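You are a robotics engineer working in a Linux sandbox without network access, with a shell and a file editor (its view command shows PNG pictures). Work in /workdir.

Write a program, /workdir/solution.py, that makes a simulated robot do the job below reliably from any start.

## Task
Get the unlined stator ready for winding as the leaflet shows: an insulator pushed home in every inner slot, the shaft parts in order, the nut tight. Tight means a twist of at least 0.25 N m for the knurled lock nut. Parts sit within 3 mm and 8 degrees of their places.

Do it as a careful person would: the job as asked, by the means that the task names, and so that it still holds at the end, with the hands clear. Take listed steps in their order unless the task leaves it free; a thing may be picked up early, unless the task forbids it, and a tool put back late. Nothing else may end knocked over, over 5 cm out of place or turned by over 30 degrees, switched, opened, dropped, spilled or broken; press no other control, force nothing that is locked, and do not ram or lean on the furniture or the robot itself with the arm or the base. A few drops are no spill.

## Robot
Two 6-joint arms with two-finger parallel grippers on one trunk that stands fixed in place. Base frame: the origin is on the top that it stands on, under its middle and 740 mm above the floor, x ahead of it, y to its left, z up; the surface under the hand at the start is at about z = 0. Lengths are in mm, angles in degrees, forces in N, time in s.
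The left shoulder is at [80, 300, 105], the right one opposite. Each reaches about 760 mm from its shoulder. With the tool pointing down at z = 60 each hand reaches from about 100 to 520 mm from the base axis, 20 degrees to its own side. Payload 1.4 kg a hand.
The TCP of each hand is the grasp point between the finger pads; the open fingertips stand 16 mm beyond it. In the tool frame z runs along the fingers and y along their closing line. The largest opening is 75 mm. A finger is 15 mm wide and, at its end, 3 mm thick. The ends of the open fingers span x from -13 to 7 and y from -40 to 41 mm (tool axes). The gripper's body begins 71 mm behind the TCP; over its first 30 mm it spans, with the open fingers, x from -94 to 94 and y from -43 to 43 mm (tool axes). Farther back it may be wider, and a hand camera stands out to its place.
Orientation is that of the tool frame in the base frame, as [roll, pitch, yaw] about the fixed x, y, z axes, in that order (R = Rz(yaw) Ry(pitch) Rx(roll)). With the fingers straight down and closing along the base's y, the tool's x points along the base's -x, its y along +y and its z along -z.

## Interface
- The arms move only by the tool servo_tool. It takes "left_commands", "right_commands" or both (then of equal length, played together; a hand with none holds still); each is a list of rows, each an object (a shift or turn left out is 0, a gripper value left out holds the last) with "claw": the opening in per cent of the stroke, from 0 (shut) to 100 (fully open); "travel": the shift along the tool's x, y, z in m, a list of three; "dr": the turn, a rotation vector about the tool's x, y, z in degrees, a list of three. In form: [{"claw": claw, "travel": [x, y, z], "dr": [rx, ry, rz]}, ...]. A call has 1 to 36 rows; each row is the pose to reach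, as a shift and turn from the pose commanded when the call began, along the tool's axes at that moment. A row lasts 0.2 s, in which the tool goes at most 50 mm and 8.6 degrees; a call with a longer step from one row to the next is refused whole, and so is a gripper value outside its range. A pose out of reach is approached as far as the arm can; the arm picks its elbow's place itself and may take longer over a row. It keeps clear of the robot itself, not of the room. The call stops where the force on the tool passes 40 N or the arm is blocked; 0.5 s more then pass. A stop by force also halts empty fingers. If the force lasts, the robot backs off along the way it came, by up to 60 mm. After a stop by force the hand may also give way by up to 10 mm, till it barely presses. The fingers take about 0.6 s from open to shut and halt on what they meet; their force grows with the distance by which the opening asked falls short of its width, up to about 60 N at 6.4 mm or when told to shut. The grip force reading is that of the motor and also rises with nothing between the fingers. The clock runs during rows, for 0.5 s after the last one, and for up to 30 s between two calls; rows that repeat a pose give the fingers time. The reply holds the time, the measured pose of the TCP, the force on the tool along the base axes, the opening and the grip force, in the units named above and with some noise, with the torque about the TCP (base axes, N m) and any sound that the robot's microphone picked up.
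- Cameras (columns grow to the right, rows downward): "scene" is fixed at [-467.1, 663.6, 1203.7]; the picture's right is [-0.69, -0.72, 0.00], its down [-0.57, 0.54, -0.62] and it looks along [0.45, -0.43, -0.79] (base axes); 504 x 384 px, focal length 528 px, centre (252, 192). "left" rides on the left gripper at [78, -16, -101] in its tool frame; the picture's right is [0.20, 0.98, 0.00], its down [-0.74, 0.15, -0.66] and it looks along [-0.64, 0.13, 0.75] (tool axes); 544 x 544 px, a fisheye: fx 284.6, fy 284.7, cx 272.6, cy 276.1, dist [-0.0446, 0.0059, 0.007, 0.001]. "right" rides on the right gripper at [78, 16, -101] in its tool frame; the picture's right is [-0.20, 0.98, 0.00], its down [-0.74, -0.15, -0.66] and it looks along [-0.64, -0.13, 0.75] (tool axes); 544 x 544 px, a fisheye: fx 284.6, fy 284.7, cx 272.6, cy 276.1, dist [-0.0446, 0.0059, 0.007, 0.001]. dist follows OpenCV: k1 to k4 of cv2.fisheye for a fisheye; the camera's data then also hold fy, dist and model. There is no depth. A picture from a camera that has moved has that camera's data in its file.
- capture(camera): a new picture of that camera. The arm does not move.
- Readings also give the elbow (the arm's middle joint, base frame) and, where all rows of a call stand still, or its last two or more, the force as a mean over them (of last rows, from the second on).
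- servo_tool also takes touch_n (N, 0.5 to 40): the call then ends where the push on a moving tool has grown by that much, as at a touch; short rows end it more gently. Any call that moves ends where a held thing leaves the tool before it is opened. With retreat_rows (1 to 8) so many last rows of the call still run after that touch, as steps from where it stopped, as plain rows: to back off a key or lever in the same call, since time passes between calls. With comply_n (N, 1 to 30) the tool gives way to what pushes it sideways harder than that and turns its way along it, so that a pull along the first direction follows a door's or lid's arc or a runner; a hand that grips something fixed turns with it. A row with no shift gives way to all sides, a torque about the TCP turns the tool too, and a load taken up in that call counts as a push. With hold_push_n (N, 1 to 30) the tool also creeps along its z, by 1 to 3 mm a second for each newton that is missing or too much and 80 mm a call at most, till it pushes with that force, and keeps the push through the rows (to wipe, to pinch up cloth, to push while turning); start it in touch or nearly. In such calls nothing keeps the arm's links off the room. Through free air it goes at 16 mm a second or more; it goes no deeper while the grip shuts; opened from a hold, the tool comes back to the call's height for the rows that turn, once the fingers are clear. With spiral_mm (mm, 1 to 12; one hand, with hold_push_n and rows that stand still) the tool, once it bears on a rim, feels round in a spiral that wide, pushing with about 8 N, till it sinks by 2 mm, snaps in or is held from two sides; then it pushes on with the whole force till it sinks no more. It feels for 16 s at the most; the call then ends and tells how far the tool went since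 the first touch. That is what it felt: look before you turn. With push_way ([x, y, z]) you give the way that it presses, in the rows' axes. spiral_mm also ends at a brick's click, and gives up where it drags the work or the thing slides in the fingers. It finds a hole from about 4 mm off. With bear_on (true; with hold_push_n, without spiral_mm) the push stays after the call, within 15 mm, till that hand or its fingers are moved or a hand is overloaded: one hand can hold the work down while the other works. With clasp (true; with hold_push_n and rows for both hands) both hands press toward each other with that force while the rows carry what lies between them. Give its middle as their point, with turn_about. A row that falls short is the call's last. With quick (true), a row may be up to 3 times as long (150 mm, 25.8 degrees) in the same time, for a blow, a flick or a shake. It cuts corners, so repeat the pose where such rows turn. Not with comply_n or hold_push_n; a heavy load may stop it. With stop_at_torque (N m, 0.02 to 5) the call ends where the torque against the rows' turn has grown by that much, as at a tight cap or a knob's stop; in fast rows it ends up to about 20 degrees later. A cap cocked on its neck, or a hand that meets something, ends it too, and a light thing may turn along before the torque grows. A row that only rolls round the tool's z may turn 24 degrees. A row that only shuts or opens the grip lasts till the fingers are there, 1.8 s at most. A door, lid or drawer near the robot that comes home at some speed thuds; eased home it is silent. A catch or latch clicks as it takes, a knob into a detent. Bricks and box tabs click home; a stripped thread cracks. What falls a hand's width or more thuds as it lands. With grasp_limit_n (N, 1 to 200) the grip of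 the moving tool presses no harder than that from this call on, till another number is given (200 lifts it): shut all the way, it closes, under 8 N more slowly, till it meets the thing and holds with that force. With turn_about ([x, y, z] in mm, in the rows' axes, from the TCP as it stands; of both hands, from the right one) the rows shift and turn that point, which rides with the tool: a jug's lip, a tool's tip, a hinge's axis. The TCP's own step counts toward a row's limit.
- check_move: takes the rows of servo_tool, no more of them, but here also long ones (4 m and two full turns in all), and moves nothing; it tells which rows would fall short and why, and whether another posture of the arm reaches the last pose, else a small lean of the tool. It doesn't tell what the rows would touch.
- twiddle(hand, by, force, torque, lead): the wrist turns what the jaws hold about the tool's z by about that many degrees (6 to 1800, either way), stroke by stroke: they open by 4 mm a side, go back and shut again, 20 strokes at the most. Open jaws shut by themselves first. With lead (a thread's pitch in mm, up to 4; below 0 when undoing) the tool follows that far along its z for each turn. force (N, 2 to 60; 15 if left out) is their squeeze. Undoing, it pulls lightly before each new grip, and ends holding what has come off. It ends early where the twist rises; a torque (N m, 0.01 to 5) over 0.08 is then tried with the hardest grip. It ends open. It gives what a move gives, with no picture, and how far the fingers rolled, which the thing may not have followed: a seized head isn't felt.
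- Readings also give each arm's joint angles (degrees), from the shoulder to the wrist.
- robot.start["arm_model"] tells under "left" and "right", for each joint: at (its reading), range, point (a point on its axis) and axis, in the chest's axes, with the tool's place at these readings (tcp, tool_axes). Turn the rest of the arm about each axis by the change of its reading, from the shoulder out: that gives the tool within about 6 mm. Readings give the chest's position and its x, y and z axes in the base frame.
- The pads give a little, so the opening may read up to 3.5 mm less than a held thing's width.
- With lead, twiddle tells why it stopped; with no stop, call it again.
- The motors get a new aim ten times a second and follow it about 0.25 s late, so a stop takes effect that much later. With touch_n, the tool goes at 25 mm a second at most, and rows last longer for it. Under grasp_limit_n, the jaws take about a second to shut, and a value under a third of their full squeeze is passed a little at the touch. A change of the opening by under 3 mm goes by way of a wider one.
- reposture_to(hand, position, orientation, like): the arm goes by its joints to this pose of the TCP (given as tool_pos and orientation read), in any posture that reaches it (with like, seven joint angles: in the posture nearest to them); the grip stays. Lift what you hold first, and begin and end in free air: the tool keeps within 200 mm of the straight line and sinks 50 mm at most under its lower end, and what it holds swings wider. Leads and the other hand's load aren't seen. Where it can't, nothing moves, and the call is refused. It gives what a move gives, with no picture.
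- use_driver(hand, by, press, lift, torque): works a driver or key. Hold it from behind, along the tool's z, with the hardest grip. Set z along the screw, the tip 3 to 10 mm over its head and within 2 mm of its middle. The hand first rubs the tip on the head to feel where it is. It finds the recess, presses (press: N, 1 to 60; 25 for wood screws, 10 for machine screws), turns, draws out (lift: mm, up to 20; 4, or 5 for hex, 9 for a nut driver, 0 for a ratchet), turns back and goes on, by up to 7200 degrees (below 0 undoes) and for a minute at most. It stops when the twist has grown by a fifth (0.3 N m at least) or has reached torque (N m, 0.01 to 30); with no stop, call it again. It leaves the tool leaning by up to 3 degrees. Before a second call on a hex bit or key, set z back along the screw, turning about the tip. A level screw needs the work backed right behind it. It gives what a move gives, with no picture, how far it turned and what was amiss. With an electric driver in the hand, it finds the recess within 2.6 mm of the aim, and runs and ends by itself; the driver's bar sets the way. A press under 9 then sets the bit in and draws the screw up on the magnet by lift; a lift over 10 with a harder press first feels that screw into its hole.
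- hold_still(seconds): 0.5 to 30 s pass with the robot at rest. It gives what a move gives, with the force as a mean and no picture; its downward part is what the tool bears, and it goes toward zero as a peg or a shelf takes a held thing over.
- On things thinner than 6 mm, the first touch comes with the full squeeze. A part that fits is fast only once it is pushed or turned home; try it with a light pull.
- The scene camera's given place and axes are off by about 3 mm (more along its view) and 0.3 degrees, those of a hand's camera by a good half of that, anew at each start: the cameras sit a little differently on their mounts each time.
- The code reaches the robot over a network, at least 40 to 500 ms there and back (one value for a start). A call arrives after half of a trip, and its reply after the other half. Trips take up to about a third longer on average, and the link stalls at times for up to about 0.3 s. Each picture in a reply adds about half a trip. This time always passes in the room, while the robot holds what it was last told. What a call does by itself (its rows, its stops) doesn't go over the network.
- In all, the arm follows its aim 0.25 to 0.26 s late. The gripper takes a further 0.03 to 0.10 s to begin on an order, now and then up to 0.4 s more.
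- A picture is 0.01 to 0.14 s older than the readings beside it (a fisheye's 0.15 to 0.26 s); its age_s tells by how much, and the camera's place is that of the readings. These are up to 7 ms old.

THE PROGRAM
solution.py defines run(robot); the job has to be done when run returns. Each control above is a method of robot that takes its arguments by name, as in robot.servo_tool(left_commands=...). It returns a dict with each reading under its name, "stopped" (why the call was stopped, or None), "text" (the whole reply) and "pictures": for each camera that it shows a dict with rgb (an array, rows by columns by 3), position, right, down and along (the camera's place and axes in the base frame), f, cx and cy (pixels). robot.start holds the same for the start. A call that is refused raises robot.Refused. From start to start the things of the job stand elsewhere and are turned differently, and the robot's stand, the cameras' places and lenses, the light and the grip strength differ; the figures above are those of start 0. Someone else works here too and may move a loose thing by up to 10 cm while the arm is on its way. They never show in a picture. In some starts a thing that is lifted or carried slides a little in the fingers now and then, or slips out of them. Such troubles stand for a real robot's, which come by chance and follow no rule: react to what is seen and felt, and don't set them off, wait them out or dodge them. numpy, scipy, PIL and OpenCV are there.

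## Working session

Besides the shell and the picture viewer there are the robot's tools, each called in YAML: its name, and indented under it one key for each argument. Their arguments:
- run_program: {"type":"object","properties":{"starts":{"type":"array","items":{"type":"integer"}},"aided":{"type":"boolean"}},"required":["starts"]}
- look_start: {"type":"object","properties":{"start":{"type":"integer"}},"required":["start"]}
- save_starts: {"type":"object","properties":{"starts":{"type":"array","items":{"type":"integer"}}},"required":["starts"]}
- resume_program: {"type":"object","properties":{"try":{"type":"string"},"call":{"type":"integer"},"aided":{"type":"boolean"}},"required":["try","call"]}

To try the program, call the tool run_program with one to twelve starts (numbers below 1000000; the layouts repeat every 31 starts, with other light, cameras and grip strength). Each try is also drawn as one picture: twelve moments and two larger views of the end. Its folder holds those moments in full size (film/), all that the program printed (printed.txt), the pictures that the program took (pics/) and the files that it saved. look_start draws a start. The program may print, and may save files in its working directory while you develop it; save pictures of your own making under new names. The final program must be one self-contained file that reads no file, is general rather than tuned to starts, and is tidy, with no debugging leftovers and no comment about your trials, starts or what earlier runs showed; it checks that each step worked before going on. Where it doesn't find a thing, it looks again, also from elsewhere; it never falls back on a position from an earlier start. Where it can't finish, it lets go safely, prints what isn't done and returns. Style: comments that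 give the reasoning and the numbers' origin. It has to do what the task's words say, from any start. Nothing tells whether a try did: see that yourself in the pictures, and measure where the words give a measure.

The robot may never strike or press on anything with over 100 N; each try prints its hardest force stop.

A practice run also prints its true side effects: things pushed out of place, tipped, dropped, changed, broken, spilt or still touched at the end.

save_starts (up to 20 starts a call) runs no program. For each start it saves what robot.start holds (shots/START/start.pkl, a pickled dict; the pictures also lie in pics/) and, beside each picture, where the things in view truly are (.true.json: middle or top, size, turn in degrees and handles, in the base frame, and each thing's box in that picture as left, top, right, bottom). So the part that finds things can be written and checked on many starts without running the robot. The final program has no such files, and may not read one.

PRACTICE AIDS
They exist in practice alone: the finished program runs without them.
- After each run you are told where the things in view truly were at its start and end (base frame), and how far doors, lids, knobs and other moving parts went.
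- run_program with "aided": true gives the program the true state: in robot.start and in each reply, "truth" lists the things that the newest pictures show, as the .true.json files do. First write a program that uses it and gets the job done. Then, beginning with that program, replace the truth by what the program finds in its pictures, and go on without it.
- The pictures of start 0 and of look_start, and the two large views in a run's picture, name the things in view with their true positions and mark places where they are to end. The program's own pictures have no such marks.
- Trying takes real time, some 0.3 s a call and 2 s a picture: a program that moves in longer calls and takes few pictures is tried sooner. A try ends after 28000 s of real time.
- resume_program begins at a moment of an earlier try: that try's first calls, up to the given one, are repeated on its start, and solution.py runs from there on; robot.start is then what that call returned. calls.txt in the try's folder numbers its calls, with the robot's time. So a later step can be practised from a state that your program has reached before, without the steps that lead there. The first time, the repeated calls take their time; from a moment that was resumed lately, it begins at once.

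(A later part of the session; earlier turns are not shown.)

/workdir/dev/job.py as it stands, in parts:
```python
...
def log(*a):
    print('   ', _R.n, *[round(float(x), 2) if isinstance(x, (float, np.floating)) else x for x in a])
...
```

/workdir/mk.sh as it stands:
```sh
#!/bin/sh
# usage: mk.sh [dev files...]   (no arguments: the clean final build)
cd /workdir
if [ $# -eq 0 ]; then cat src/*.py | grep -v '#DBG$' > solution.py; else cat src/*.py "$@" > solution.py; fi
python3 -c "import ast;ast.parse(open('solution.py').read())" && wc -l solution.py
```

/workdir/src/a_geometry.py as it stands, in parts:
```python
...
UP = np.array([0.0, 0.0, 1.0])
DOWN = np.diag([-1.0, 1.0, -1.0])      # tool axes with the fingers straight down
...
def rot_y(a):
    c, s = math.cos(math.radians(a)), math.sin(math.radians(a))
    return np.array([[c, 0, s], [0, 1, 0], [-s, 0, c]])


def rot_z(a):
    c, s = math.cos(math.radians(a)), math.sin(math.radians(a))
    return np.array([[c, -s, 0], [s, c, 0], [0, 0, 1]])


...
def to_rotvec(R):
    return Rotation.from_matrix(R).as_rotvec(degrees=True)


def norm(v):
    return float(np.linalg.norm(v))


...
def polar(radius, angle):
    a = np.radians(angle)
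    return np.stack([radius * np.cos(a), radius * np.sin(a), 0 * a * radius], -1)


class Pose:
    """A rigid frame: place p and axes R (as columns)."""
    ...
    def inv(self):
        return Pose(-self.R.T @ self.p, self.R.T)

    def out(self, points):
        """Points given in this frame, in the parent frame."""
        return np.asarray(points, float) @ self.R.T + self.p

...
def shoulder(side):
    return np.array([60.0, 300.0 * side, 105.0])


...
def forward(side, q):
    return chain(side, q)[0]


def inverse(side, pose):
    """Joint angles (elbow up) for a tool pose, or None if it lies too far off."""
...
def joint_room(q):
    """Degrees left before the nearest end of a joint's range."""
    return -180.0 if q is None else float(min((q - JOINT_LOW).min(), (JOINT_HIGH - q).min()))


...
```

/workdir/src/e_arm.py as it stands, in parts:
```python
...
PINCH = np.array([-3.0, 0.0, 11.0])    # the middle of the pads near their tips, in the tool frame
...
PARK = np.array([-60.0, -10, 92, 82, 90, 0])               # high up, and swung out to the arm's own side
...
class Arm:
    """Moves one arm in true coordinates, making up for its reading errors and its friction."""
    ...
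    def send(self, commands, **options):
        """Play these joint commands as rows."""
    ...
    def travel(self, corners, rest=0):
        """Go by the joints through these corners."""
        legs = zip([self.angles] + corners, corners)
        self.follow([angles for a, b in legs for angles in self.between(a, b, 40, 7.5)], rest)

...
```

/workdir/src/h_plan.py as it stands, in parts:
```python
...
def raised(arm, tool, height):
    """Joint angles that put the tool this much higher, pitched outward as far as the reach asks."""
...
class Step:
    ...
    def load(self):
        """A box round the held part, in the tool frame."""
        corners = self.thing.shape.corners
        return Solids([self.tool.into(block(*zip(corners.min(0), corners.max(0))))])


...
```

```bash
cd /workdir && cat dev/load.py dev/steps.py dev/exp10.py; ls runs | tail -12; grep -h -E "upright|wiggled|down \[|pushed" runs/024_start{0,3}/printed.txt | head -90
```

```text
import pickle,cv2,numpy as np,glob
np.set_printoptions(suppress=True, precision=2, linewidth=170)
def load(run,pics=True):
    if not isinstance(run,str): run=glob.glob('/workdir/runs/%03d_*'%run)[0]
    out=[];f=open(run+'/log.pkl','rb')
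    while True:
        try: e=pickle.load(f)
        except EOFError: break
        if pics:
          for c,p in e.get('reply',{}).get('pictures',{}).items(): p['rgb']=np.ascontiguousarray(cv2.imdecode(p['rgb'],1)[:,:,::-1])
        out.append(e)
    return out
def sheet(ims,cols,path='/workdir/tmp/a.png',scale=1,rgb=True):
    ims=[cv2.resize(i,None,fx=scale,fy=scale,interpolation=cv2.INTER_AREA if scale<1 else cv2.INTER_CUBIC) if scale!=1 else i for i in ims]
    ims=[np.dstack([i]*3) if i.ndim==2 else i for i in ims]
    H=max(i.shape[0] for i in ims);W=max(i.shape[1] for i in ims)
    ims=[np.pad(np.clip(i,0,255).astype(np.uint8),((0,H-i.shape[0]),(0,W-i.shape[1]),(0,0))) for i in ims]
    while len(ims)%cols: ims.append(ims[0]*0)
    im=np.vstack([np.hstack(ims[i:i+cols]) for i in range(0,len(ims),cols)])
    cv2.imwrite(path,im[:,:,::-1] if rgb else im)
import sys,re,glob
# one line per step of a printed.txt
for pat in sys.argv[1:]:
  pat,*rng=pat.split(':'); lo,hi=(int(rng[0]),int(rng[1])) if rng else (0,99999)
  for d in sorted(glob.glob('/workdir/runs/'+pat)):
    print('==',d.split('/')[-1]); cur=None; out=[]; last=None; rep=0
    for l in open(d+'/printed.txt'):
        l=l.rstrip()
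        m=re.match(r'STEP n=(\d+) t=(\d+) (.*?) \[(.*?)\] (\w+) (\w)\w+ yaw (-?\d+) lean (-?\d+) -> (.*)',l)
        if m:
            p=[round(float(x)) for x in m[4].split()]
            tg=m[9] if len(m[9])<5 else 'bench'+str([round(float(x)) for x in re.findall(r'-?\d+\.?\d*',m[9])[:2]])+('L' if 'lying' in m[9] else '')
            out.append([int(m[1]),'%s t%s %s %s %s%s y%s l%s>%s'%(m[1],m[2],m[3].split()[-1][:3],str(p).replace(' ',''),'LY ' if m[5]!='up' else '',m[6].upper(),m[7],m[8],tg)]); continue
        if not out: continue
        f=lambda s:[float(x) for x in re.findall(r'-?\d+\.?\d*',s)]
        w=l.split()
        if len(w)<2: continue
        if w[0]=='END' or w[0]=='Traceback' or w[0]=='CAP': out.append([out[-1][0],l[:150]]); continue
        a=None
        if w[1]=='match': a='m%.0f'%(float(w[2])*100)
        elif w[1]=='width': a='w%+.1f'%(float(w[2])-float(w[3]))
        elif w[1]=='in' and w[2]=='hand': v=f(l)[1:]; a='h%.0f(%.1f,%.1f,%.1f|%.0f)'%(v[0]*100,v[1],v[2],v[3],max(v[4:],key=abs))
        elif w[1]=='upright': a='u%.1f'%f(l)[3]
        elif w[1]=='wiggled': a='wig%.1f'%f(l)[1]
        elif w[1]=='pushed': a='P%.1f'%f(l)[-1]
        elif w[1]=='put': a='put%s'%f(l)[1:4]
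        elif w[1]=='inspect': a='INSP'
        elif w[1]=='stir': a='stir'
        elif w[1]=='found': a='found'
        elif w[1]=='MISHAP': a='!'+' '.join(w[2:]).replace('the ','').replace('insulator','ins')[:26]+'!'
        if a and not (a==last and a[0]=='!') and len(out[-1][1])<330: out[-1][1]+=' '+a
        if a: last=a
    for n,s in out:
        if lo<=n<=hi: print(s)
import re, pickle
def log(*a): pass
def run(robot):
    out = []
    for name, combos in (('left', itertools.product((20, 42, 70), (25, 50), (0, 20, -20, 45, -45, 70, -70, 90, -90, 110), (-36, -24, -12, 0, 15, 34))),):
        arm = Arm(robot, name); now = 75
        for opening, z, yaw, lean in combos:
            if opening != now: arm.claw = opening; arm.send([arm.command] * 4); now = opening
            if opening == 70 and z == 50: continue
            origin = forward(arm.side, arm.command).inv()
            R = rot_z(yaw) @ rot_y(-lean) @ DOWN; rows = []
            rs = [270, 240] + list(range(220, 49, -5)[:34]); Q = []
            for r in rs:
                tool = Pose(np.array([60 + r, 300, z - (opening == 70) * 15.]) - R @ PINCH, R); step = origin * tool; Q.append(inverse(arm.side, tool))
                rows.append({"travel": (step.p / 1000).tolist(), "dr": to_rotvec(step.R).tolist(), "claw": opening / 0.75})
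            t = robot.check_move(left_commands=rows)['text']
            out.append((opening, z, yaw, lean, rs, Q, t))
    pickle.dump(out, open('probe.pkl', 'wb'))
020_start0
021_start0
022_start0
023_start0
024_start0
024_start12
024_start17
024_start3
024_start4
024_start5
024_start6
024_start8
    89 upright [ 0.2  1.1 -8.2 -0.2 -0.1 -0.1]
    90 down [  1.1   1.1 -11.5   0.2  -0.    0. ]
    94 pushed [-0.4 -0.7  0.7] left -0.75
    108 upright [-0.   0.5 -5.1  0.  -0.1  0.2]
    109 down [  1.3  -0.2 -11.6   0.   -0.3   0.1]
    113 pushed [-0.8  2.1  0.9] left -0.93
    140 upright [-0.3  0.4 -6.7  0.3  0.3 -0. ]
    141 down [  1.1   1.1 -11.6   0.1   0.   -0.1]
    145 pushed [-0.2 -0.4  0.6] left -0.63
    160 upright [-0.6  0.7 -3.7  0.3 -0.1 -0. ]
    161 wiggled 10.47
    162 down [  1.8   1.  -10.4   0.2  -0.1  -0.4]
    166 pushed [-0.3 -0.   0.6] left -0.54
    180 upright [ 0.9 -0.4 -6.   0.2 -0.6 -0.2]
    181 down [  1.8  -0.3 -11.5   0.1  -0.6  -0.2]
    185 pushed [-1.9  0.7  1.7] left -2.01
    199 upright [-0.1 -0.9 -5.9  0.3 -0.3  0.1]
    200 down [ 0.6 -0.6 -9.8 -0.3  0.  -0. ]
    204 pushed [-0.3  2.   0.6] left -0.6
    218 upright [ 1.  -0.2 -6.1 -0.2 -0.3 -0.1]
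    219 down [  3.   -0.3 -11.9  -0.2  -0.5   0.5]
    223 pushed [0.1 0.3 0.8] left -0.79
    238 upright [-0.   0.4 -7.3 -0.3  0.1  0.3]
    239 down [  1.9   1.1 -10.7  -0.1  -0.2   0.2]
    243 pushed [-1.2 -0.6  0.7] left -0.7
    258 upright [-0.2  0.2 -6.5  0.   0.1  0.1]
    259 down [  1.7   0.5 -14.9   0.1   0.1   0.4]
    263 pushed [-1.3 -1.1  1.1] left -0.93
    275 upright [-0.5  1.4 -6.5  0.1 -0.4  0.2]
    276 down [  0.4   1.5 -11.2   0.2  -0.3   0.3]
    280 pushed [-1.8 -0.2  0.8] left -0.8
    293 upright [-2.  -0.9 -5.3  0.1  0.  -0.2]
    294 down [-2.1 -1.  -8.1 -0.1  0.6  0. ]
    298 pushed [ 1.3 -0.9 -0.7] left -0.12
    316 upright [-2.1 -0.9 -5.4 -0.4  0.2 -0.1]
    317 down [-1.1  0.1 -6.8  0.2  0.3 -0. ]
    325 upright [-1.5 -1.2 -5.9 -0.2  0.2  0.1]
    326 down [-0.9 -0.3 -7.1 -0.1  0.3  0. ]
    330 pushed [-3.2 -0.4  1.6] left -2.75
    343 pushed [0.2 1.7 1.1] left -1.14
    350 pushed [-0.2 -1.8 -0.4] left 0.45
    357 pushed [-0.4 -0.6  0.9] left -0.87
    93 upright [-0.2  0.5 -5.5 -0.3  0.  -0.4]
    94 down [  1.    1.2 -11.6   0.   -0.1  -0.2]
    98 pushed [-0.9 -0.8 -0.1] left 0.11
    112 upright [-1.   0.2 -8.1 -0.1  0.3 -0.1]
    113 down [  1.    0.9 -12.3   0.1  -0.2  -0.1]
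    117 pushed [-0.1 -0.5  0. ] left -0.03
    129 upright [-0.1  0.7 -7.6 -0.1  0.5 -0.1]
    130 down [  1.6   1.  -10.8   0.2  -0.1   0. ]
    134 pushed [-0.7 -0.6  0.1] left -0.1
    148 upright [-0.7  0.7 -3.8  0.1  0.   0.1]
    149 wiggled 9.98
    150 down [  1.   -0.1 -10.1   0.3  -0.1  -0.2]
    154 pushed [-1.6 -0.6  0.2] left -0.23
    168 upright [ 2.7  0.7 -4.8  0.1 -0.1  0.4]
    169 wiggled 9.62
    170 down [ 5.1 -0.5 -9.8 -0.1 -0.9 -0.2]
    174 pushed [-0.2  0.3 -0.1] left 0.08
    186 upright [ 0.8  0.6 -7.2  0.4  0.1 -0.2]
    187 down [  2.5   0.  -11.9   0.2  -0.2  -0.1]
    191 pushed [-0.1  1.   0.2] left -0.19
    204 upright [ 0.3  0.6 -8.1  0.7 -0.2  0.2]
    205 down [  1.3  -0.3 -11.8   0.3  -0.3   0. ]
    209 pushed [0.3 1.  0.3] left -0.27
    222 upright [ 0.2  0.4 -7.9  0.   0.3  0.1]
    223 down [  1.6   0.8 -12.5   0.1  -0.1   0.1]
    227 pushed [-0.4 -0.2  0. ] left -0.03
    241 upright [ 0.5 -0.8 -7.   0.3 -0.6  0.3]
    242 down [  1.   -0.9 -13.1   0.3  -0.3  -0. ]
    246 pushed [-2.   1.3  0.9] left -1.35
    259 upright [ 0.7  0.4 -8.   0.3  0.1 -0. ]
    260 down [  1.9  -0.5 -10.7   0.   -0.2  -0.3]
    264 pushed [-0.8  0.   0.3] left -0.32
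    277 upright [-0.7  0.6 -4.4  0.4  0.2 -0.2]
    278 wiggled 9.78
    279 down [-0.1  3.2 -9.7  0.2 -0.2 -0.6]
    283 pushed [-2.7 -1.2  0.7] left -1.2
    297 upright [-3.8 -1.8 -3.9 -0.4  0.6 -0.4]
    298 wiggled 5.86
    299 down [-3.  -1.8 -6.2 -0.7  0.7 -0.7]
    318 upright [-3.1 -1.2 -3.4 -0.2  0.6 -0.5]
    319 wiggled 6.93
    320 down [-3.1 -0.9 -7.3 -0.4  0.7 -0.7]
    324 pushed [ 0.5 -1.9 -1.5] left 0.97
    331 pushed [-0.4  0.6  0.4] left -0.36
    339 pushed [-1.  -0.7  0.3] left -0.28
    352 upright [-1.4 -0.2 -5.4 -0.2  0.3  0.1]
    353 down [ -0.5   0.1 -10.9   0.    0.1   0.1]
    357 pushed [-2.4  0.3  1.3] left -2.11
```

```bash
cd /workdir && cat tmp/edit.py; cat > tmp/g1.py <<'E'
import sys; sys.path.insert(0,'dev')
import pickle, numpy as np, glob
def ents(run):
    f=open('runs/%s/log.pkl'%run,'rb')
    while True:
        try: yield pickle.load(f)
        except EOFError: return
for run in ['024_start6','024_start0']:
    prev=None; k=0; real=0; 
    for e in ents(run):
        if 'reply' not in e: continue
        r=e['reply']; real+=e.get('real',0)
        if e['call']=='servo_tool':
            a=e['args']; n='left' if 'left_commands' in a else 'right'; rows=a[n+'_commands']
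            if len(rows)==1 and k<45:
                k+=1; print(run,e['n'],a.get('grasp_limit_n'),'claw',round(rows[0]['claw']*.75,1),'trav',np.round(np.linalg.norm(rows[0]['travel'])*1000,2),'rot',np.round(np.linalg.norm(rows[0]['dr']),2),'dt',round(r['time']-prev,2),'w',r[n+'_grip_width'],'f',r[n+'_grip_force'])
        if 'time' in r: prev=r['time']
    print(run,'sim',prev,'real in calls',real)
E
python3 tmp/g1.py; grep -l check_move runs/*/calls.txt | head
```

```text
class F:
    def __init__(s,path): s.path='/workdir/'+path; s.s=open(s.path).read()
    def rep(s,a,b,n=1):
        assert s.s.count(a)==n,(s.s.count(a),a)
        s.s=s.s.replace(a,b); return s
    def span(s,a,b,new):
        i=s.s.index(a); j=len(s.s) if b is None else s.s.index(b,i)
        s.s=s.s[:i]+new+s.s[j:]; return s
    def __enter__(s): return s
    def __exit__(s,t,*a):
        if t is None: open(s.path,'w').write(s.s)
024_start6 83 25 claw 0.0 trav 4.32 rot 0.46 dt 0.9 w 16.5 f 0.1
024_start6 93 None claw 20.8 trav 1.64 rot 0.78 dt 1.3 w 20.7 f 0.1
024_start6 103 25 claw 0.0 trav 2.59 rot 0.57 dt 1.3 w 14.0 f 22.5
024_start6 116 None claw 20.8 trav 6.76 rot 1.4 dt 1.4 w 20.7 f 0.1
024_start6 127 25 claw 0.0 trav 6.2 rot 0.83 dt 1.3 w 13.9 f 21.5
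024_start6 137 None claw 20.8 trav 2.49 rot 0.51 dt 1.4 w 21.3 f 0.1
024_start6 148 25 claw 0.0 trav 4.75 rot 0.93 dt 1.4 w 14.1 f 21.6
024_start6 160 None claw 20.8 trav 11.79 rot 2.08 dt 1.4 w 21.0 f 0.0
024_start6 168 25 claw 0.0 trav 4.66 rot 0.94 dt 1.4 w 14.0 f 21.9
024_start6 178 None claw 20.8 trav 10.23 rot 1.87 dt 1.5 w 21.1 f 0.0
024_start6 186 25 claw 0.0 trav 4.25 rot 0.83 dt 1.0 w 14.4 f 11.2
024_start6 197 None claw 20.8 trav 8.33 rot 1.21 dt 1.4 w 21.0 f 0.0
024_start6 207 25 claw 0.0 trav 2.91 rot 0.93 dt 1.4 w 14.3 f 21.2
024_start6 217 None claw 20.8 trav 10.32 rot 1.32 dt 1.4 w 21.1 f 0.0
024_start6 225 25 claw 0.0 trav 3.25 rot 0.78 dt 1.3 w 13.8 f 23.6
024_start6 237 None claw 20.8 trav 0.78 rot 0.57 dt 1.4 w 21.1 f 0.2
024_start6 248 25 claw 0.0 trav 3.26 rot 0.65 dt 1.3 w 14.0 f 22.8
024_start6 259 None claw 20.8 trav 6.65 rot 1.29 dt 1.4 w 20.8 f 0.0
024_start6 267 25 claw 0.0 trav 3.45 rot 0.59 dt 1.0 w 22.5 f 4.8
024_start6 277 None claw 29.6 trav 8.68 rot 1.49 dt 1.4 w 30.1 f 0.0
024_start6 289 25 claw 0.0 trav 3.43 rot 0.51 dt 1.3 w 14.0 f 23.3
024_start6 299 None claw 20.8 trav 8.47 rot 1.45 dt 1.4 w 20.5 f 0.1
024_start6 336 25 claw 0.0 trav 4.51 rot 0.93 dt 1.3 w 14.1 f 22.3
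024_start6 346 None claw 20.8 trav 9.55 rot 1.31 dt 1.3 w 21.1 f 0.1
024_start6 356 25 claw 0.0 trav 2.62 rot 0.65 dt 1.4 w 22.0 f 21.8
024_start6 368 None claw 28.9 trav 3.41 rot 0.16 dt 1.4 w 29.3 f 0.1
024_start6 378 25 claw 0.0 trav 3.14 rot 0.87 dt 1.4 w 13.8 f 23.4
024_start6 389 None claw 20.8 trav 9.14 rot 1.22 dt 1.4 w 25.8 f 0.1
024_start6 421 None claw 4.0 trav 0.0 rot 0.0 dt 0.9 w 3.9 f 0.0
024_start6 496 40 claw 0.0 trav 4.64 rot 0.78 dt 0.9 w 50.1 f 9.4
024_start6 508 None claw 56.0 trav 12.69 rot 2.72 dt 1.3 w 55.6 f 0.1
024_start6 514 40 claw 0.0 trav 4.64 rot 0.82 dt 1.4 w 23.4 f 36.4
024_start6 529 None claw 28.5 trav 12.56 rot 2.47 dt 1.3 w 28.4 f 0.1
024_start6 536 40 claw 0.0 trav 5.5 rot 0.84 dt 1.3 w 52.1 f 37.4
024_start6 545 None claw 57.0 trav 6.15 rot 1.3 dt 1.7 w 57.1 f 0.0
024_start6 552 40 claw 0.0 trav 5.07 rot 0.81 dt 1.4 w 29.2 f 35.9
024_start6 562 None claw 34.0 trav 2.72 rot 0.66 dt 1.4 w 34.1 f 0.0
024_start6 568 40 claw 0.0 trav 6.29 rot 0.81 dt 1.3 w 34.6 f 35.7
024_start6 578 None claw 48.0 trav 4.36 rot 1.26 dt 0.9 w 48.0 f 0.1
024_start6 584 15 claw 0.0 trav 3.57 rot 1.21 dt 1.0 w 36.1 f 0.0
024_start6 588 None claw 48.0 trav 10.15 rot 2.0 dt 1.4 w 48.9 f 0.0
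024_start6 590 15 claw 0.0 trav 4.39 rot 1.09 dt 1.4 w 35.2 f 11.9
024_start6 594 None claw 48.0 trav 10.41 rot 2.26 dt 1.4 w 48.7 f 0.1
024_start6 596 15 claw 0.0 trav 3.37 rot 1.32 dt 1.4 w 35.6 f 10.9
024_start6 600 None claw 48.0 trav 10.21 rot 2.4 dt 0.9 w 48.4 f 0.1
024_start6 sim 4309.2 real in calls 11850.195703983307
024_start0 82 25 claw 0.0 trav 4.18 rot 0.56 dt 1.4 w 13.7 f 23.1
024_start0 91 None claw 20.8 trav 2.38 rot 0.27 dt 1.3 w 21.0 f 0.1
024_start0 100 25 claw 0.0 trav 3.73 rot 0.81 dt 0.9 w 14.7 f 8.3
024_start0 110 None claw 20.8 trav 6.79 rot 1.11 dt 1.3 w 21.2 f 0.1
024_start0 119 25 claw 0.0 trav 4.5 rot 1.08 dt 1.0 w 16.8 f 0.0
024_start0 120 None claw 28.8 trav 0.84 rot 0.41 dt 1.3 w 28.2 f 0.1
024_start0 133 25 claw 0.0 trav 5.18 rot 0.68 dt 1.3 w 14.1 f 21.5
024_start0 142 None claw 20.8 trav 6.28 rot 1.27 dt 1.4 w 22.3 f 0.1
024_start0 151 25 claw 0.0 trav 7.08 rot 0.81 dt 1.2 w 13.9 f 23.0
024_start0 163 None claw 20.8 trav 7.64 rot 1.64 dt 1.3 w 21.1 f 0.1
024_start0 171 25 claw 0.0 trav 4.38 rot 0.87 dt 1.3 w 13.9 f 22.9
024_start0 182 None claw 20.8 trav 5.09 rot 1.02 dt 1.3 w 20.9 f 0.1
024_start0 191 25 claw 0.0 trav 6.92 rot 1.08 dt 1.4 w 14.3 f 22.6
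024_start0 201 None claw 20.8 trav 2.19 rot 0.38 dt 1.3 w 21.2 f 0.0
024_start0 211 25 claw 0.0 trav 2.93 rot 0.92 dt 0.9 w 14.5 f 6.6
024_start0 220 None claw 20.8 trav 6.72 rot 1.56 dt 1.2 w 21.0 f 0.0
024_start0 230 25 claw 0.0 trav 5.49 rot 0.99 dt 0.9 w 14.2 f 7.2
024_start0 240 None claw 20.8 trav 7.19 rot 1.08 dt 1.3 w 20.8 f 0.0
024_start0 250 25 claw 0.0 trav 6.19 rot 0.94 dt 1.3 w 14.0 f 22.7
024_start0 260 None claw 20.8 trav 3.79 rot 0.96 dt 1.3 w 20.9 f 0.0
024_start0 268 25 claw 0.0 trav 5.97 rot 1.01 dt 0.9 w 14.5 f 8.1
024_start0 277 None claw 20.8 trav 2.89 rot 0.59 dt 1.3 w 21.2 f 0.0
024_start0 286 25 claw 0.0 trav 6.25 rot 0.96 dt 1.3 w 14.3 f 22.6
024_start0 295 None claw 20.8 trav 7.96 rot 1.6 dt 1.3 w 21.1 f 0.0
024_start0 308 25 claw 0.0 trav 4.35 rot 0.8 dt 0.9 w 22.7 f 6.5
024_start0 318 None claw 0.0 trav 7.96 rot 1.43 dt 0.8 w 21.9 f 22.2
024_start0 327 None claw 28.9 trav 11.61 rot 1.59 dt 1.3 w 29.2 f 0.1
024_start0 sim 839.6 real in calls 2157.0688326358795
runs/022_start0/calls.txt
runs/023_start0/calls.txt
```

```bash
cd /workdir && python3 - <<'E'
import pickle,collections,re
o=pickle.load(open('runs/023_start0/probe.pkl','rb'))
c=collections.Counter(re.sub(r'-?\d+\.?\d*','N',t[-1]) for t in o)
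for k,v in c.most_common(6):
    print(v,[t[-1] for t in o if re.sub(r'-?\d+\.?\d*','N',t[-1])==k][0][:700]); print()
E
cat tmp/oor2.py; cat dev/off.py
```

```text
31 left hand would fall short: row 26, 27, 28, 29, 30, 31, 32, 33, 34, 35, 36 (row 26: the arm would meet the robot's body; short by 7.0 mm and 0.0 degrees; no clear posture reaches the last pose from here)

25 left hand would fall short: row 25, 26, 27, 28, 29, 30, 31, 32, 33, 34, 35, 36 (row 25: the arm would meet the robot's body; short by 5.0 mm and 0.0 degrees; no clear posture reaches the last pose from here)

25 left hand would fall short: row 24, 25, 26, 27, 28, 29, 30, 31, 32, 33, 34, 35, 36 (row 24: the arm would meet the robot's body; short by 4.0 mm and 0.0 degrees; no clear posture reaches the last pose from here)

22 left hand would fall short: row 29, 30, 31, 32, 33, 34, 35, 36 (row 29: the arm would meet the robot's body; short by 6.0 mm and 0.0 degrees; no clear posture reaches the last pose from here)

22 left hand would fall short: row 28, 29, 30, 31, 32, 33, 34, 35, 36 (row 28: the arm would meet the robot's body; short by 3.0 mm and 0.0 degrees; no clear posture reaches the last pose from here)

19 left hand would fall short: row 27, 28, 29, 30, 31, 32, 33, 34, 35, 36 (row 27: the arm would meet the robot's body; short by 5.0 mm and 0.0 degrees; no clear posture reaches the last pose from here)

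import sys
exec(open('dev/load.py').read())
src=''.join(open(f).read() for f in sorted(glob.glob('src/*.py')))
log=lambda *a:None
exec(src)
np.set_printoptions(suppress=True, precision=0, linewidth=200)
for run,n in (('024_start0',302),('024_start0',371),('024_start12',79),('024_start8',405),('024_start17',74)):
    L=[e for e in load('runs/'+run,False) if e['call']=='servo_tool']
    i=[k for k,e in enumerate(L) if e['n']==n][0]; e=L[i]; p=L[i-1]['reply']
    name='left' if 'left_commands' in e['args'] else 'right'; side=1 if name=='left' else -1
    q0=np.delete(p[name+'_joint angles'],2); T=forward(side,q0)
    print(run,n,name, 'other', np.array(p[('left' if side<0 else 'right')+'_joint angles']))
    for r in e['args'][name+'_commands']:
        t=T*Pose(np.array(r['travel'])*1000,from_rotvec(r['dr'])); q=inverse(side,t); _,P,_=chain(side,q)
        print('  ',q,t.p,'elbow',P[2],'p4',P[3],'p5',P[4],'cam',t.out([95,-16*side,-120]),'back',t.out([-97,0,-60]))
import glob, time, sys, os
for f in sorted(glob.glob('/workdir/src/*.py')) + ['/workdir/dev/load.py']: exec(compile(open(f).read(), f, 'exec'))
class FakeRobot:
    class Refused(Exception): pass
def rebuild(run, cal=True):
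    L = load(run); rb = FakeRobot(); rb.start = L[0]['reply']
    arms = [Arm(rb, 'left'), Arm(rb, 'right')]; by = {a.name: a for a in arms}
    views = []; truth = {}
    for i, e in enumerate(L):
        for t in e.get('reply', {}).get('truth', []): truth[(t['name'], tuple(t['centre']))] = t
        if e['call'] == 'note' and 'stance' in e:
            n, q, way = e['stance']; a = by[n]
            v = View(L[i - 1]['reply']['pictures'][n], a, Stance(a.side, q, way)); v.truth = L[i - 1]['reply'].get('truth'); views.append(v)
    f = run + '/cal2.pkl'
    if not os.path.exists(f):
        stator = None; S = []
        for v in views:
            st = search_stator(v, stator)
            if st is not None: stator = st; S.append(Sighting(v, stator))
        stator = calibrate(arms, stator, S)
        pickle.dump(([a.model.errors for a in arms], stator.p, stator.R), open(f, 'wb'))
    E, p, R = pickle.load(open(f, 'rb'))
    for a, e in zip(arms, E): a.model = ArmModel(a.side, e)
    for v in views: v.pose = v.stance.camera(v.arm.model)
    return arms, Pose(p, R), views, list(truth.values())
RUNS = sorted(glob.glob('/workdir/runs/015_start*'), key=lambda r: int(r.split('start')[1]))
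KIND = {'slot i': INSULATOR, 'red hu': GUARD, 'brass ': SPACER, 'green ': PLATE, 'black ': COLLAR, 'knurle': NUT}
def kind(t): return KIND.get(t['name'][:6]) if t['size'][2] < 50 else None
def overlay(v, shape, pose, half=40, k=3, color=(255, 0, 255), base=None):
    u = np.round(v.pixels(pose.out(shape.middle))) if base is None else base
    im = cv2.resize(cv2.getRectSubPix(v.rgb, (2 * half + 1,) * 2, tuple(map(float, np.clip(u, 0, 543)))), None, fx=k, fy=k, interpolation=cv2.INTER_CUBIC)
    P, N = outline(v, shape, pose); ok = v.shows(pose.out(P))
    for p, o in zip((v.pixels(pose.out(P)) - u + half + 0.5) * k - 0.5, ok): cv2.circle(im, tuple(np.round(p).astype(int)), 1 if k > 2 else 0, color if o else (255, 255, 0), -1)
    return im
def put(im, s): cv2.putText(im, s, (2, 12), 0, 0.42, (255, 255, 0)); return im
def scene_of(run, stator):
    k, P, clear, racks, boards, behind = pickle.load(open(run + '/scene.pkl', 'rb'))
    sc = Scene(stator); sc.clear, sc.behind, sc.boards = clear, behind, boards; sc.racks = [Pose(*r) for r in racks]
    sc.things = [Thing((SHAFT_PARTS + [INSULATOR])[i], Pose(p, R), f) for i, (p, R, f) in zip(k, P)]
    return sc
def gname(shape, g):
    R = g.tool.R; return 'g%d(yaw %d lean %d)' % (grasps(shape).index(g), heading(-R[:, 0]), math.degrees(math.acos(-R[2, 2])))

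_ALL = SHAFT_PARTS + [INSULATOR]
def log(*a): pass
def spy(*a): pass
class _A: pass
def notes(pattern, tag):
    """(run, n, view, shape, pose, truth) for each spy note."""
    for run in sorted(glob.glob('/workdir/runs/' + pattern)):
        L = load(run, pics=False); last = None
        for e in L:
            if e['call'] == 'capture': last = e
            if e['call'] == 'note' and e.get('tag') == tag and 'cam' in e:
                a = _A(); a.name = e['arm']; a.side = 1 if a.name == 'left' else -1; a.model = ArmModel(a.side, e['errors']); a.opening = e['opening']
                p = dict(last['reply']['pictures'][a.name]); p['rgb'] = np.ascontiguousarray(cv2.imdecode(p['rgb'], 1)[:, :, ::-1])
                v = View(p, a, Stance(a.side, HOME, np.zeros(6))); v.pose = Pose(*e['cam']); shape = _ALL[e['shape']]; pose = Pose(*e['pose']); v.note = e
                c = pose.out(shape.middle); tr = [t for t in last['reply'].get('truth', []) if norm(t['centre'] - c) < 12]
                yield os.path.basename(run), e['n'], v, shape, pose, tr[0] if tr else None
```

```bash
cd /workdir && python3 - <<'E'
import pickle,glob,collections,re
c=collections.Counter()
for run in glob.glob('runs/024_*'):
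    f=open(run+'/log.pkl','rb')
    while True:
        try: e=pickle.load(f)
        except EOFError: break
        r=e.get('reply',{})
        for k in r:
            if 'reach' in k: c[re.sub(r'-?\d+\.?\d*','N',k+' :: '+str(r[k]))[:230]]+=1
        if r.get('stopped'): c['STOP '+re.sub(r'-?\d+\.?\d*','N',str(r['stopped']))[:200]]+=1
for k,v in c.most_common(10): print(v,k)
E
cat > dev/exp11.py <<'E'
import re, pickle
def log(*a): pass
def run(robot):
    rng = np.random.default_rng(1); out = []
    arms = [Arm(robot, 'left'), Arm(robot, 'right')]
    for arm in arms:
        arm.travel([raised(arm, arm.tool, h) for h in (25, 55, 85)] + [PARK])
    arm = arms[0]; arm.travel([np.r_[0, PARK[1:]]], 2)
    for opening in (28, 50):
        arm.claw = opening; arm.send([arm.command] * 4); n = 0
        origin = forward(1, arm.command).inv()
        while n < (520 if opening == 28 else 130):
            kind = rng.choice(3, p=[0.6, 0.25, 0.15])
            if kind == 0: az = rng.uniform(-95, 125); c = shoulder(1) * [1, 1, 0]; d = polar(1.0, az); rs = np.linspace(290, 70, 28)
            elif kind == 1: az = rng.uniform(-20, 95); c = np.zeros(3); d = polar(1.0, az); rs = np.linspace(250, 60, 28)
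            else: az = rng.uniform(0, 80); c = shoulder(-1) * [1, 1, 0]; d = polar(1.0, az); rs = np.linspace(330, 90, 28)
            z = rng.choice([12, 30, 40, 70, 110, 160, 210]); lean = rng.choice([-33, -24, -12, 0, 8, 18, 34, 42]); R = rot_z(rng.uniform(0, 360)) @ rot_y(-lean) @ DOWN
            Q = []
            for r in rs:
                q = inverse(1, Pose(c + r * d + z * UP - R @ PINCH, R))
                if joint_room(q) < 1:
                    if Q: break
                    continue
                Q.append(q)
            if len(Q) < 8: continue
            mid = np.r_[Q[0][0], 10, 85, 70, Q[0][4:]]
            Q = [arm.command + (mid - arm.command) * t for t in (.25, .5, .75, 1)] + [mid + (Q[0] - mid) * t for t in (.2, .4, .6, .8)] + Q
            rows = []
            for q in Q:
                step = origin * forward(1, q)
                rows.append({"travel": (step.p / 1000).tolist(), "dr": to_rotvec(step.R).tolist(), "claw": opening / 0.75})
            try: t = robot.check_move(left_commands=rows)['text']
            except robot.Refused as e: t = 'REFUSED ' + str(e)
            out.append((opening, kind, np.array(Q), t)); n += 1
    pickle.dump((out, arms[1].q), open('probe.pkl', 'wb'))
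E
./mk.sh dev/exp11.py
```

```text
62 right hand out of reach, approached as far as the arm can :: row N (row N: the arm would meet the other arm; short by N mm and N degrees)
14 left hand out of reach, approached as far as the arm can :: row N (row N: the arm would meet the robot's body; short by N mm and N degrees)
12 right hand out of reach, approached as far as the arm can :: row N (row N: the arm would meet the robot's body; short by N mm and N degrees)
1 right hand out of reach, approached as far as the arm can :: row N (row N: joint N at its end (N is at the shoulder); short by N mm and N degrees)
2194 solution.py
```

run_program:
  starts: [0]
  aided: true

```text
start 0: the program ran to its end; ended at 70 s after 655 calls; force stops 0; side effects: none; picture: runs/025_start0/film.png
truly, at the start (base frame, mm): slot insulator middle [141.0, 460.0, 16.0], turned 78.0 degrees; slot insulator middle [182.0, 381.0, 16.0], turned -119.0 degrees; slot insulator middle [305.0, 354.0, 16.0], turned 147.0 degrees; slot insulator middle [238.0, 327.0, 28.0], turned -4.0 degrees; slot insulator middle [322.0, 295.0, 16.0], turned -4.0 degrees; slot insulator middle [234.0, 259.0, 28.0], turned -4.0 degrees; slot insulator middle [399.0, 237.0, 16.0], turned -169.0 degrees; slot insulator middle [396.0, 28.0, 16.0], turned 84.0 degrees; slot insulator middle [289.0, -61.0, 16.0], turned -75.0 degrees; slot insulator middle [164.0, -15.0, 28.0], turned 163.0 degrees; slot insulator middle [140.0, -52.0, 28.0], turned -11.0 degrees; slot insulator middle [134.0, -86.0, 28.0], turned -11.0 degrees; slot insulator middle [104.0, -146.0, 28.0], turned -13.0 degrees; slot insulator middle [106.0, -186.0, 16.0], turned -143.0 degrees; red hub guard middle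 [338.0, 477.0, 6.0], turned -139.0 degrees; brass shaft spacer middle [351.0, 247.0, 17.0], turned 120.0 degrees
truly, at the end (base frame, mm): slot insulator middle [141.0, 460.0, 16.0], turned 78.0 degrees; slot insulator middle [182.0, 381.0, 16.0], turned -119.0 degrees; slot insulator middle [305.0, 354.0, 16.0], turned 147.0 degrees; slot insulator middle [238.0, 327.0, 28.0], turned -4.0 degrees; slot insulator middle [322.0, 295.0, 16.0], turned -4.0 degrees; slot insulator middle [234.0, 259.0, 28.0], turned -4.0 degrees; slot insulator middle [399.0, 237.0, 16.0], turned -169.0 degrees; slot insulator middle [396.0, 28.0, 16.0], turned 84.0 degrees; slot insulator middle [289.0, -61.0, 16.0], turned -75.0 degrees; slot insulator middle [164.0, -15.0, 28.0], turned 163.0 degrees; slot insulator middle [140.0, -52.0, 28.0], turned -11.0 degrees; slot insulator middle [134.0, -86.0, 28.0], turned -11.0 degrees; slot insulator middle [104.0, -146.0, 28.0], turned -13.0 degrees; slot insulator middle [106.0, -186.0, 16.0], turned -143.0 degrees; red hub guard middle [338.0, 477.0, 6.0], turned -139.0 degrees; brass shaft spacer middle [351.0, 247.0, 17.0], turned 120.0 degrees
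```

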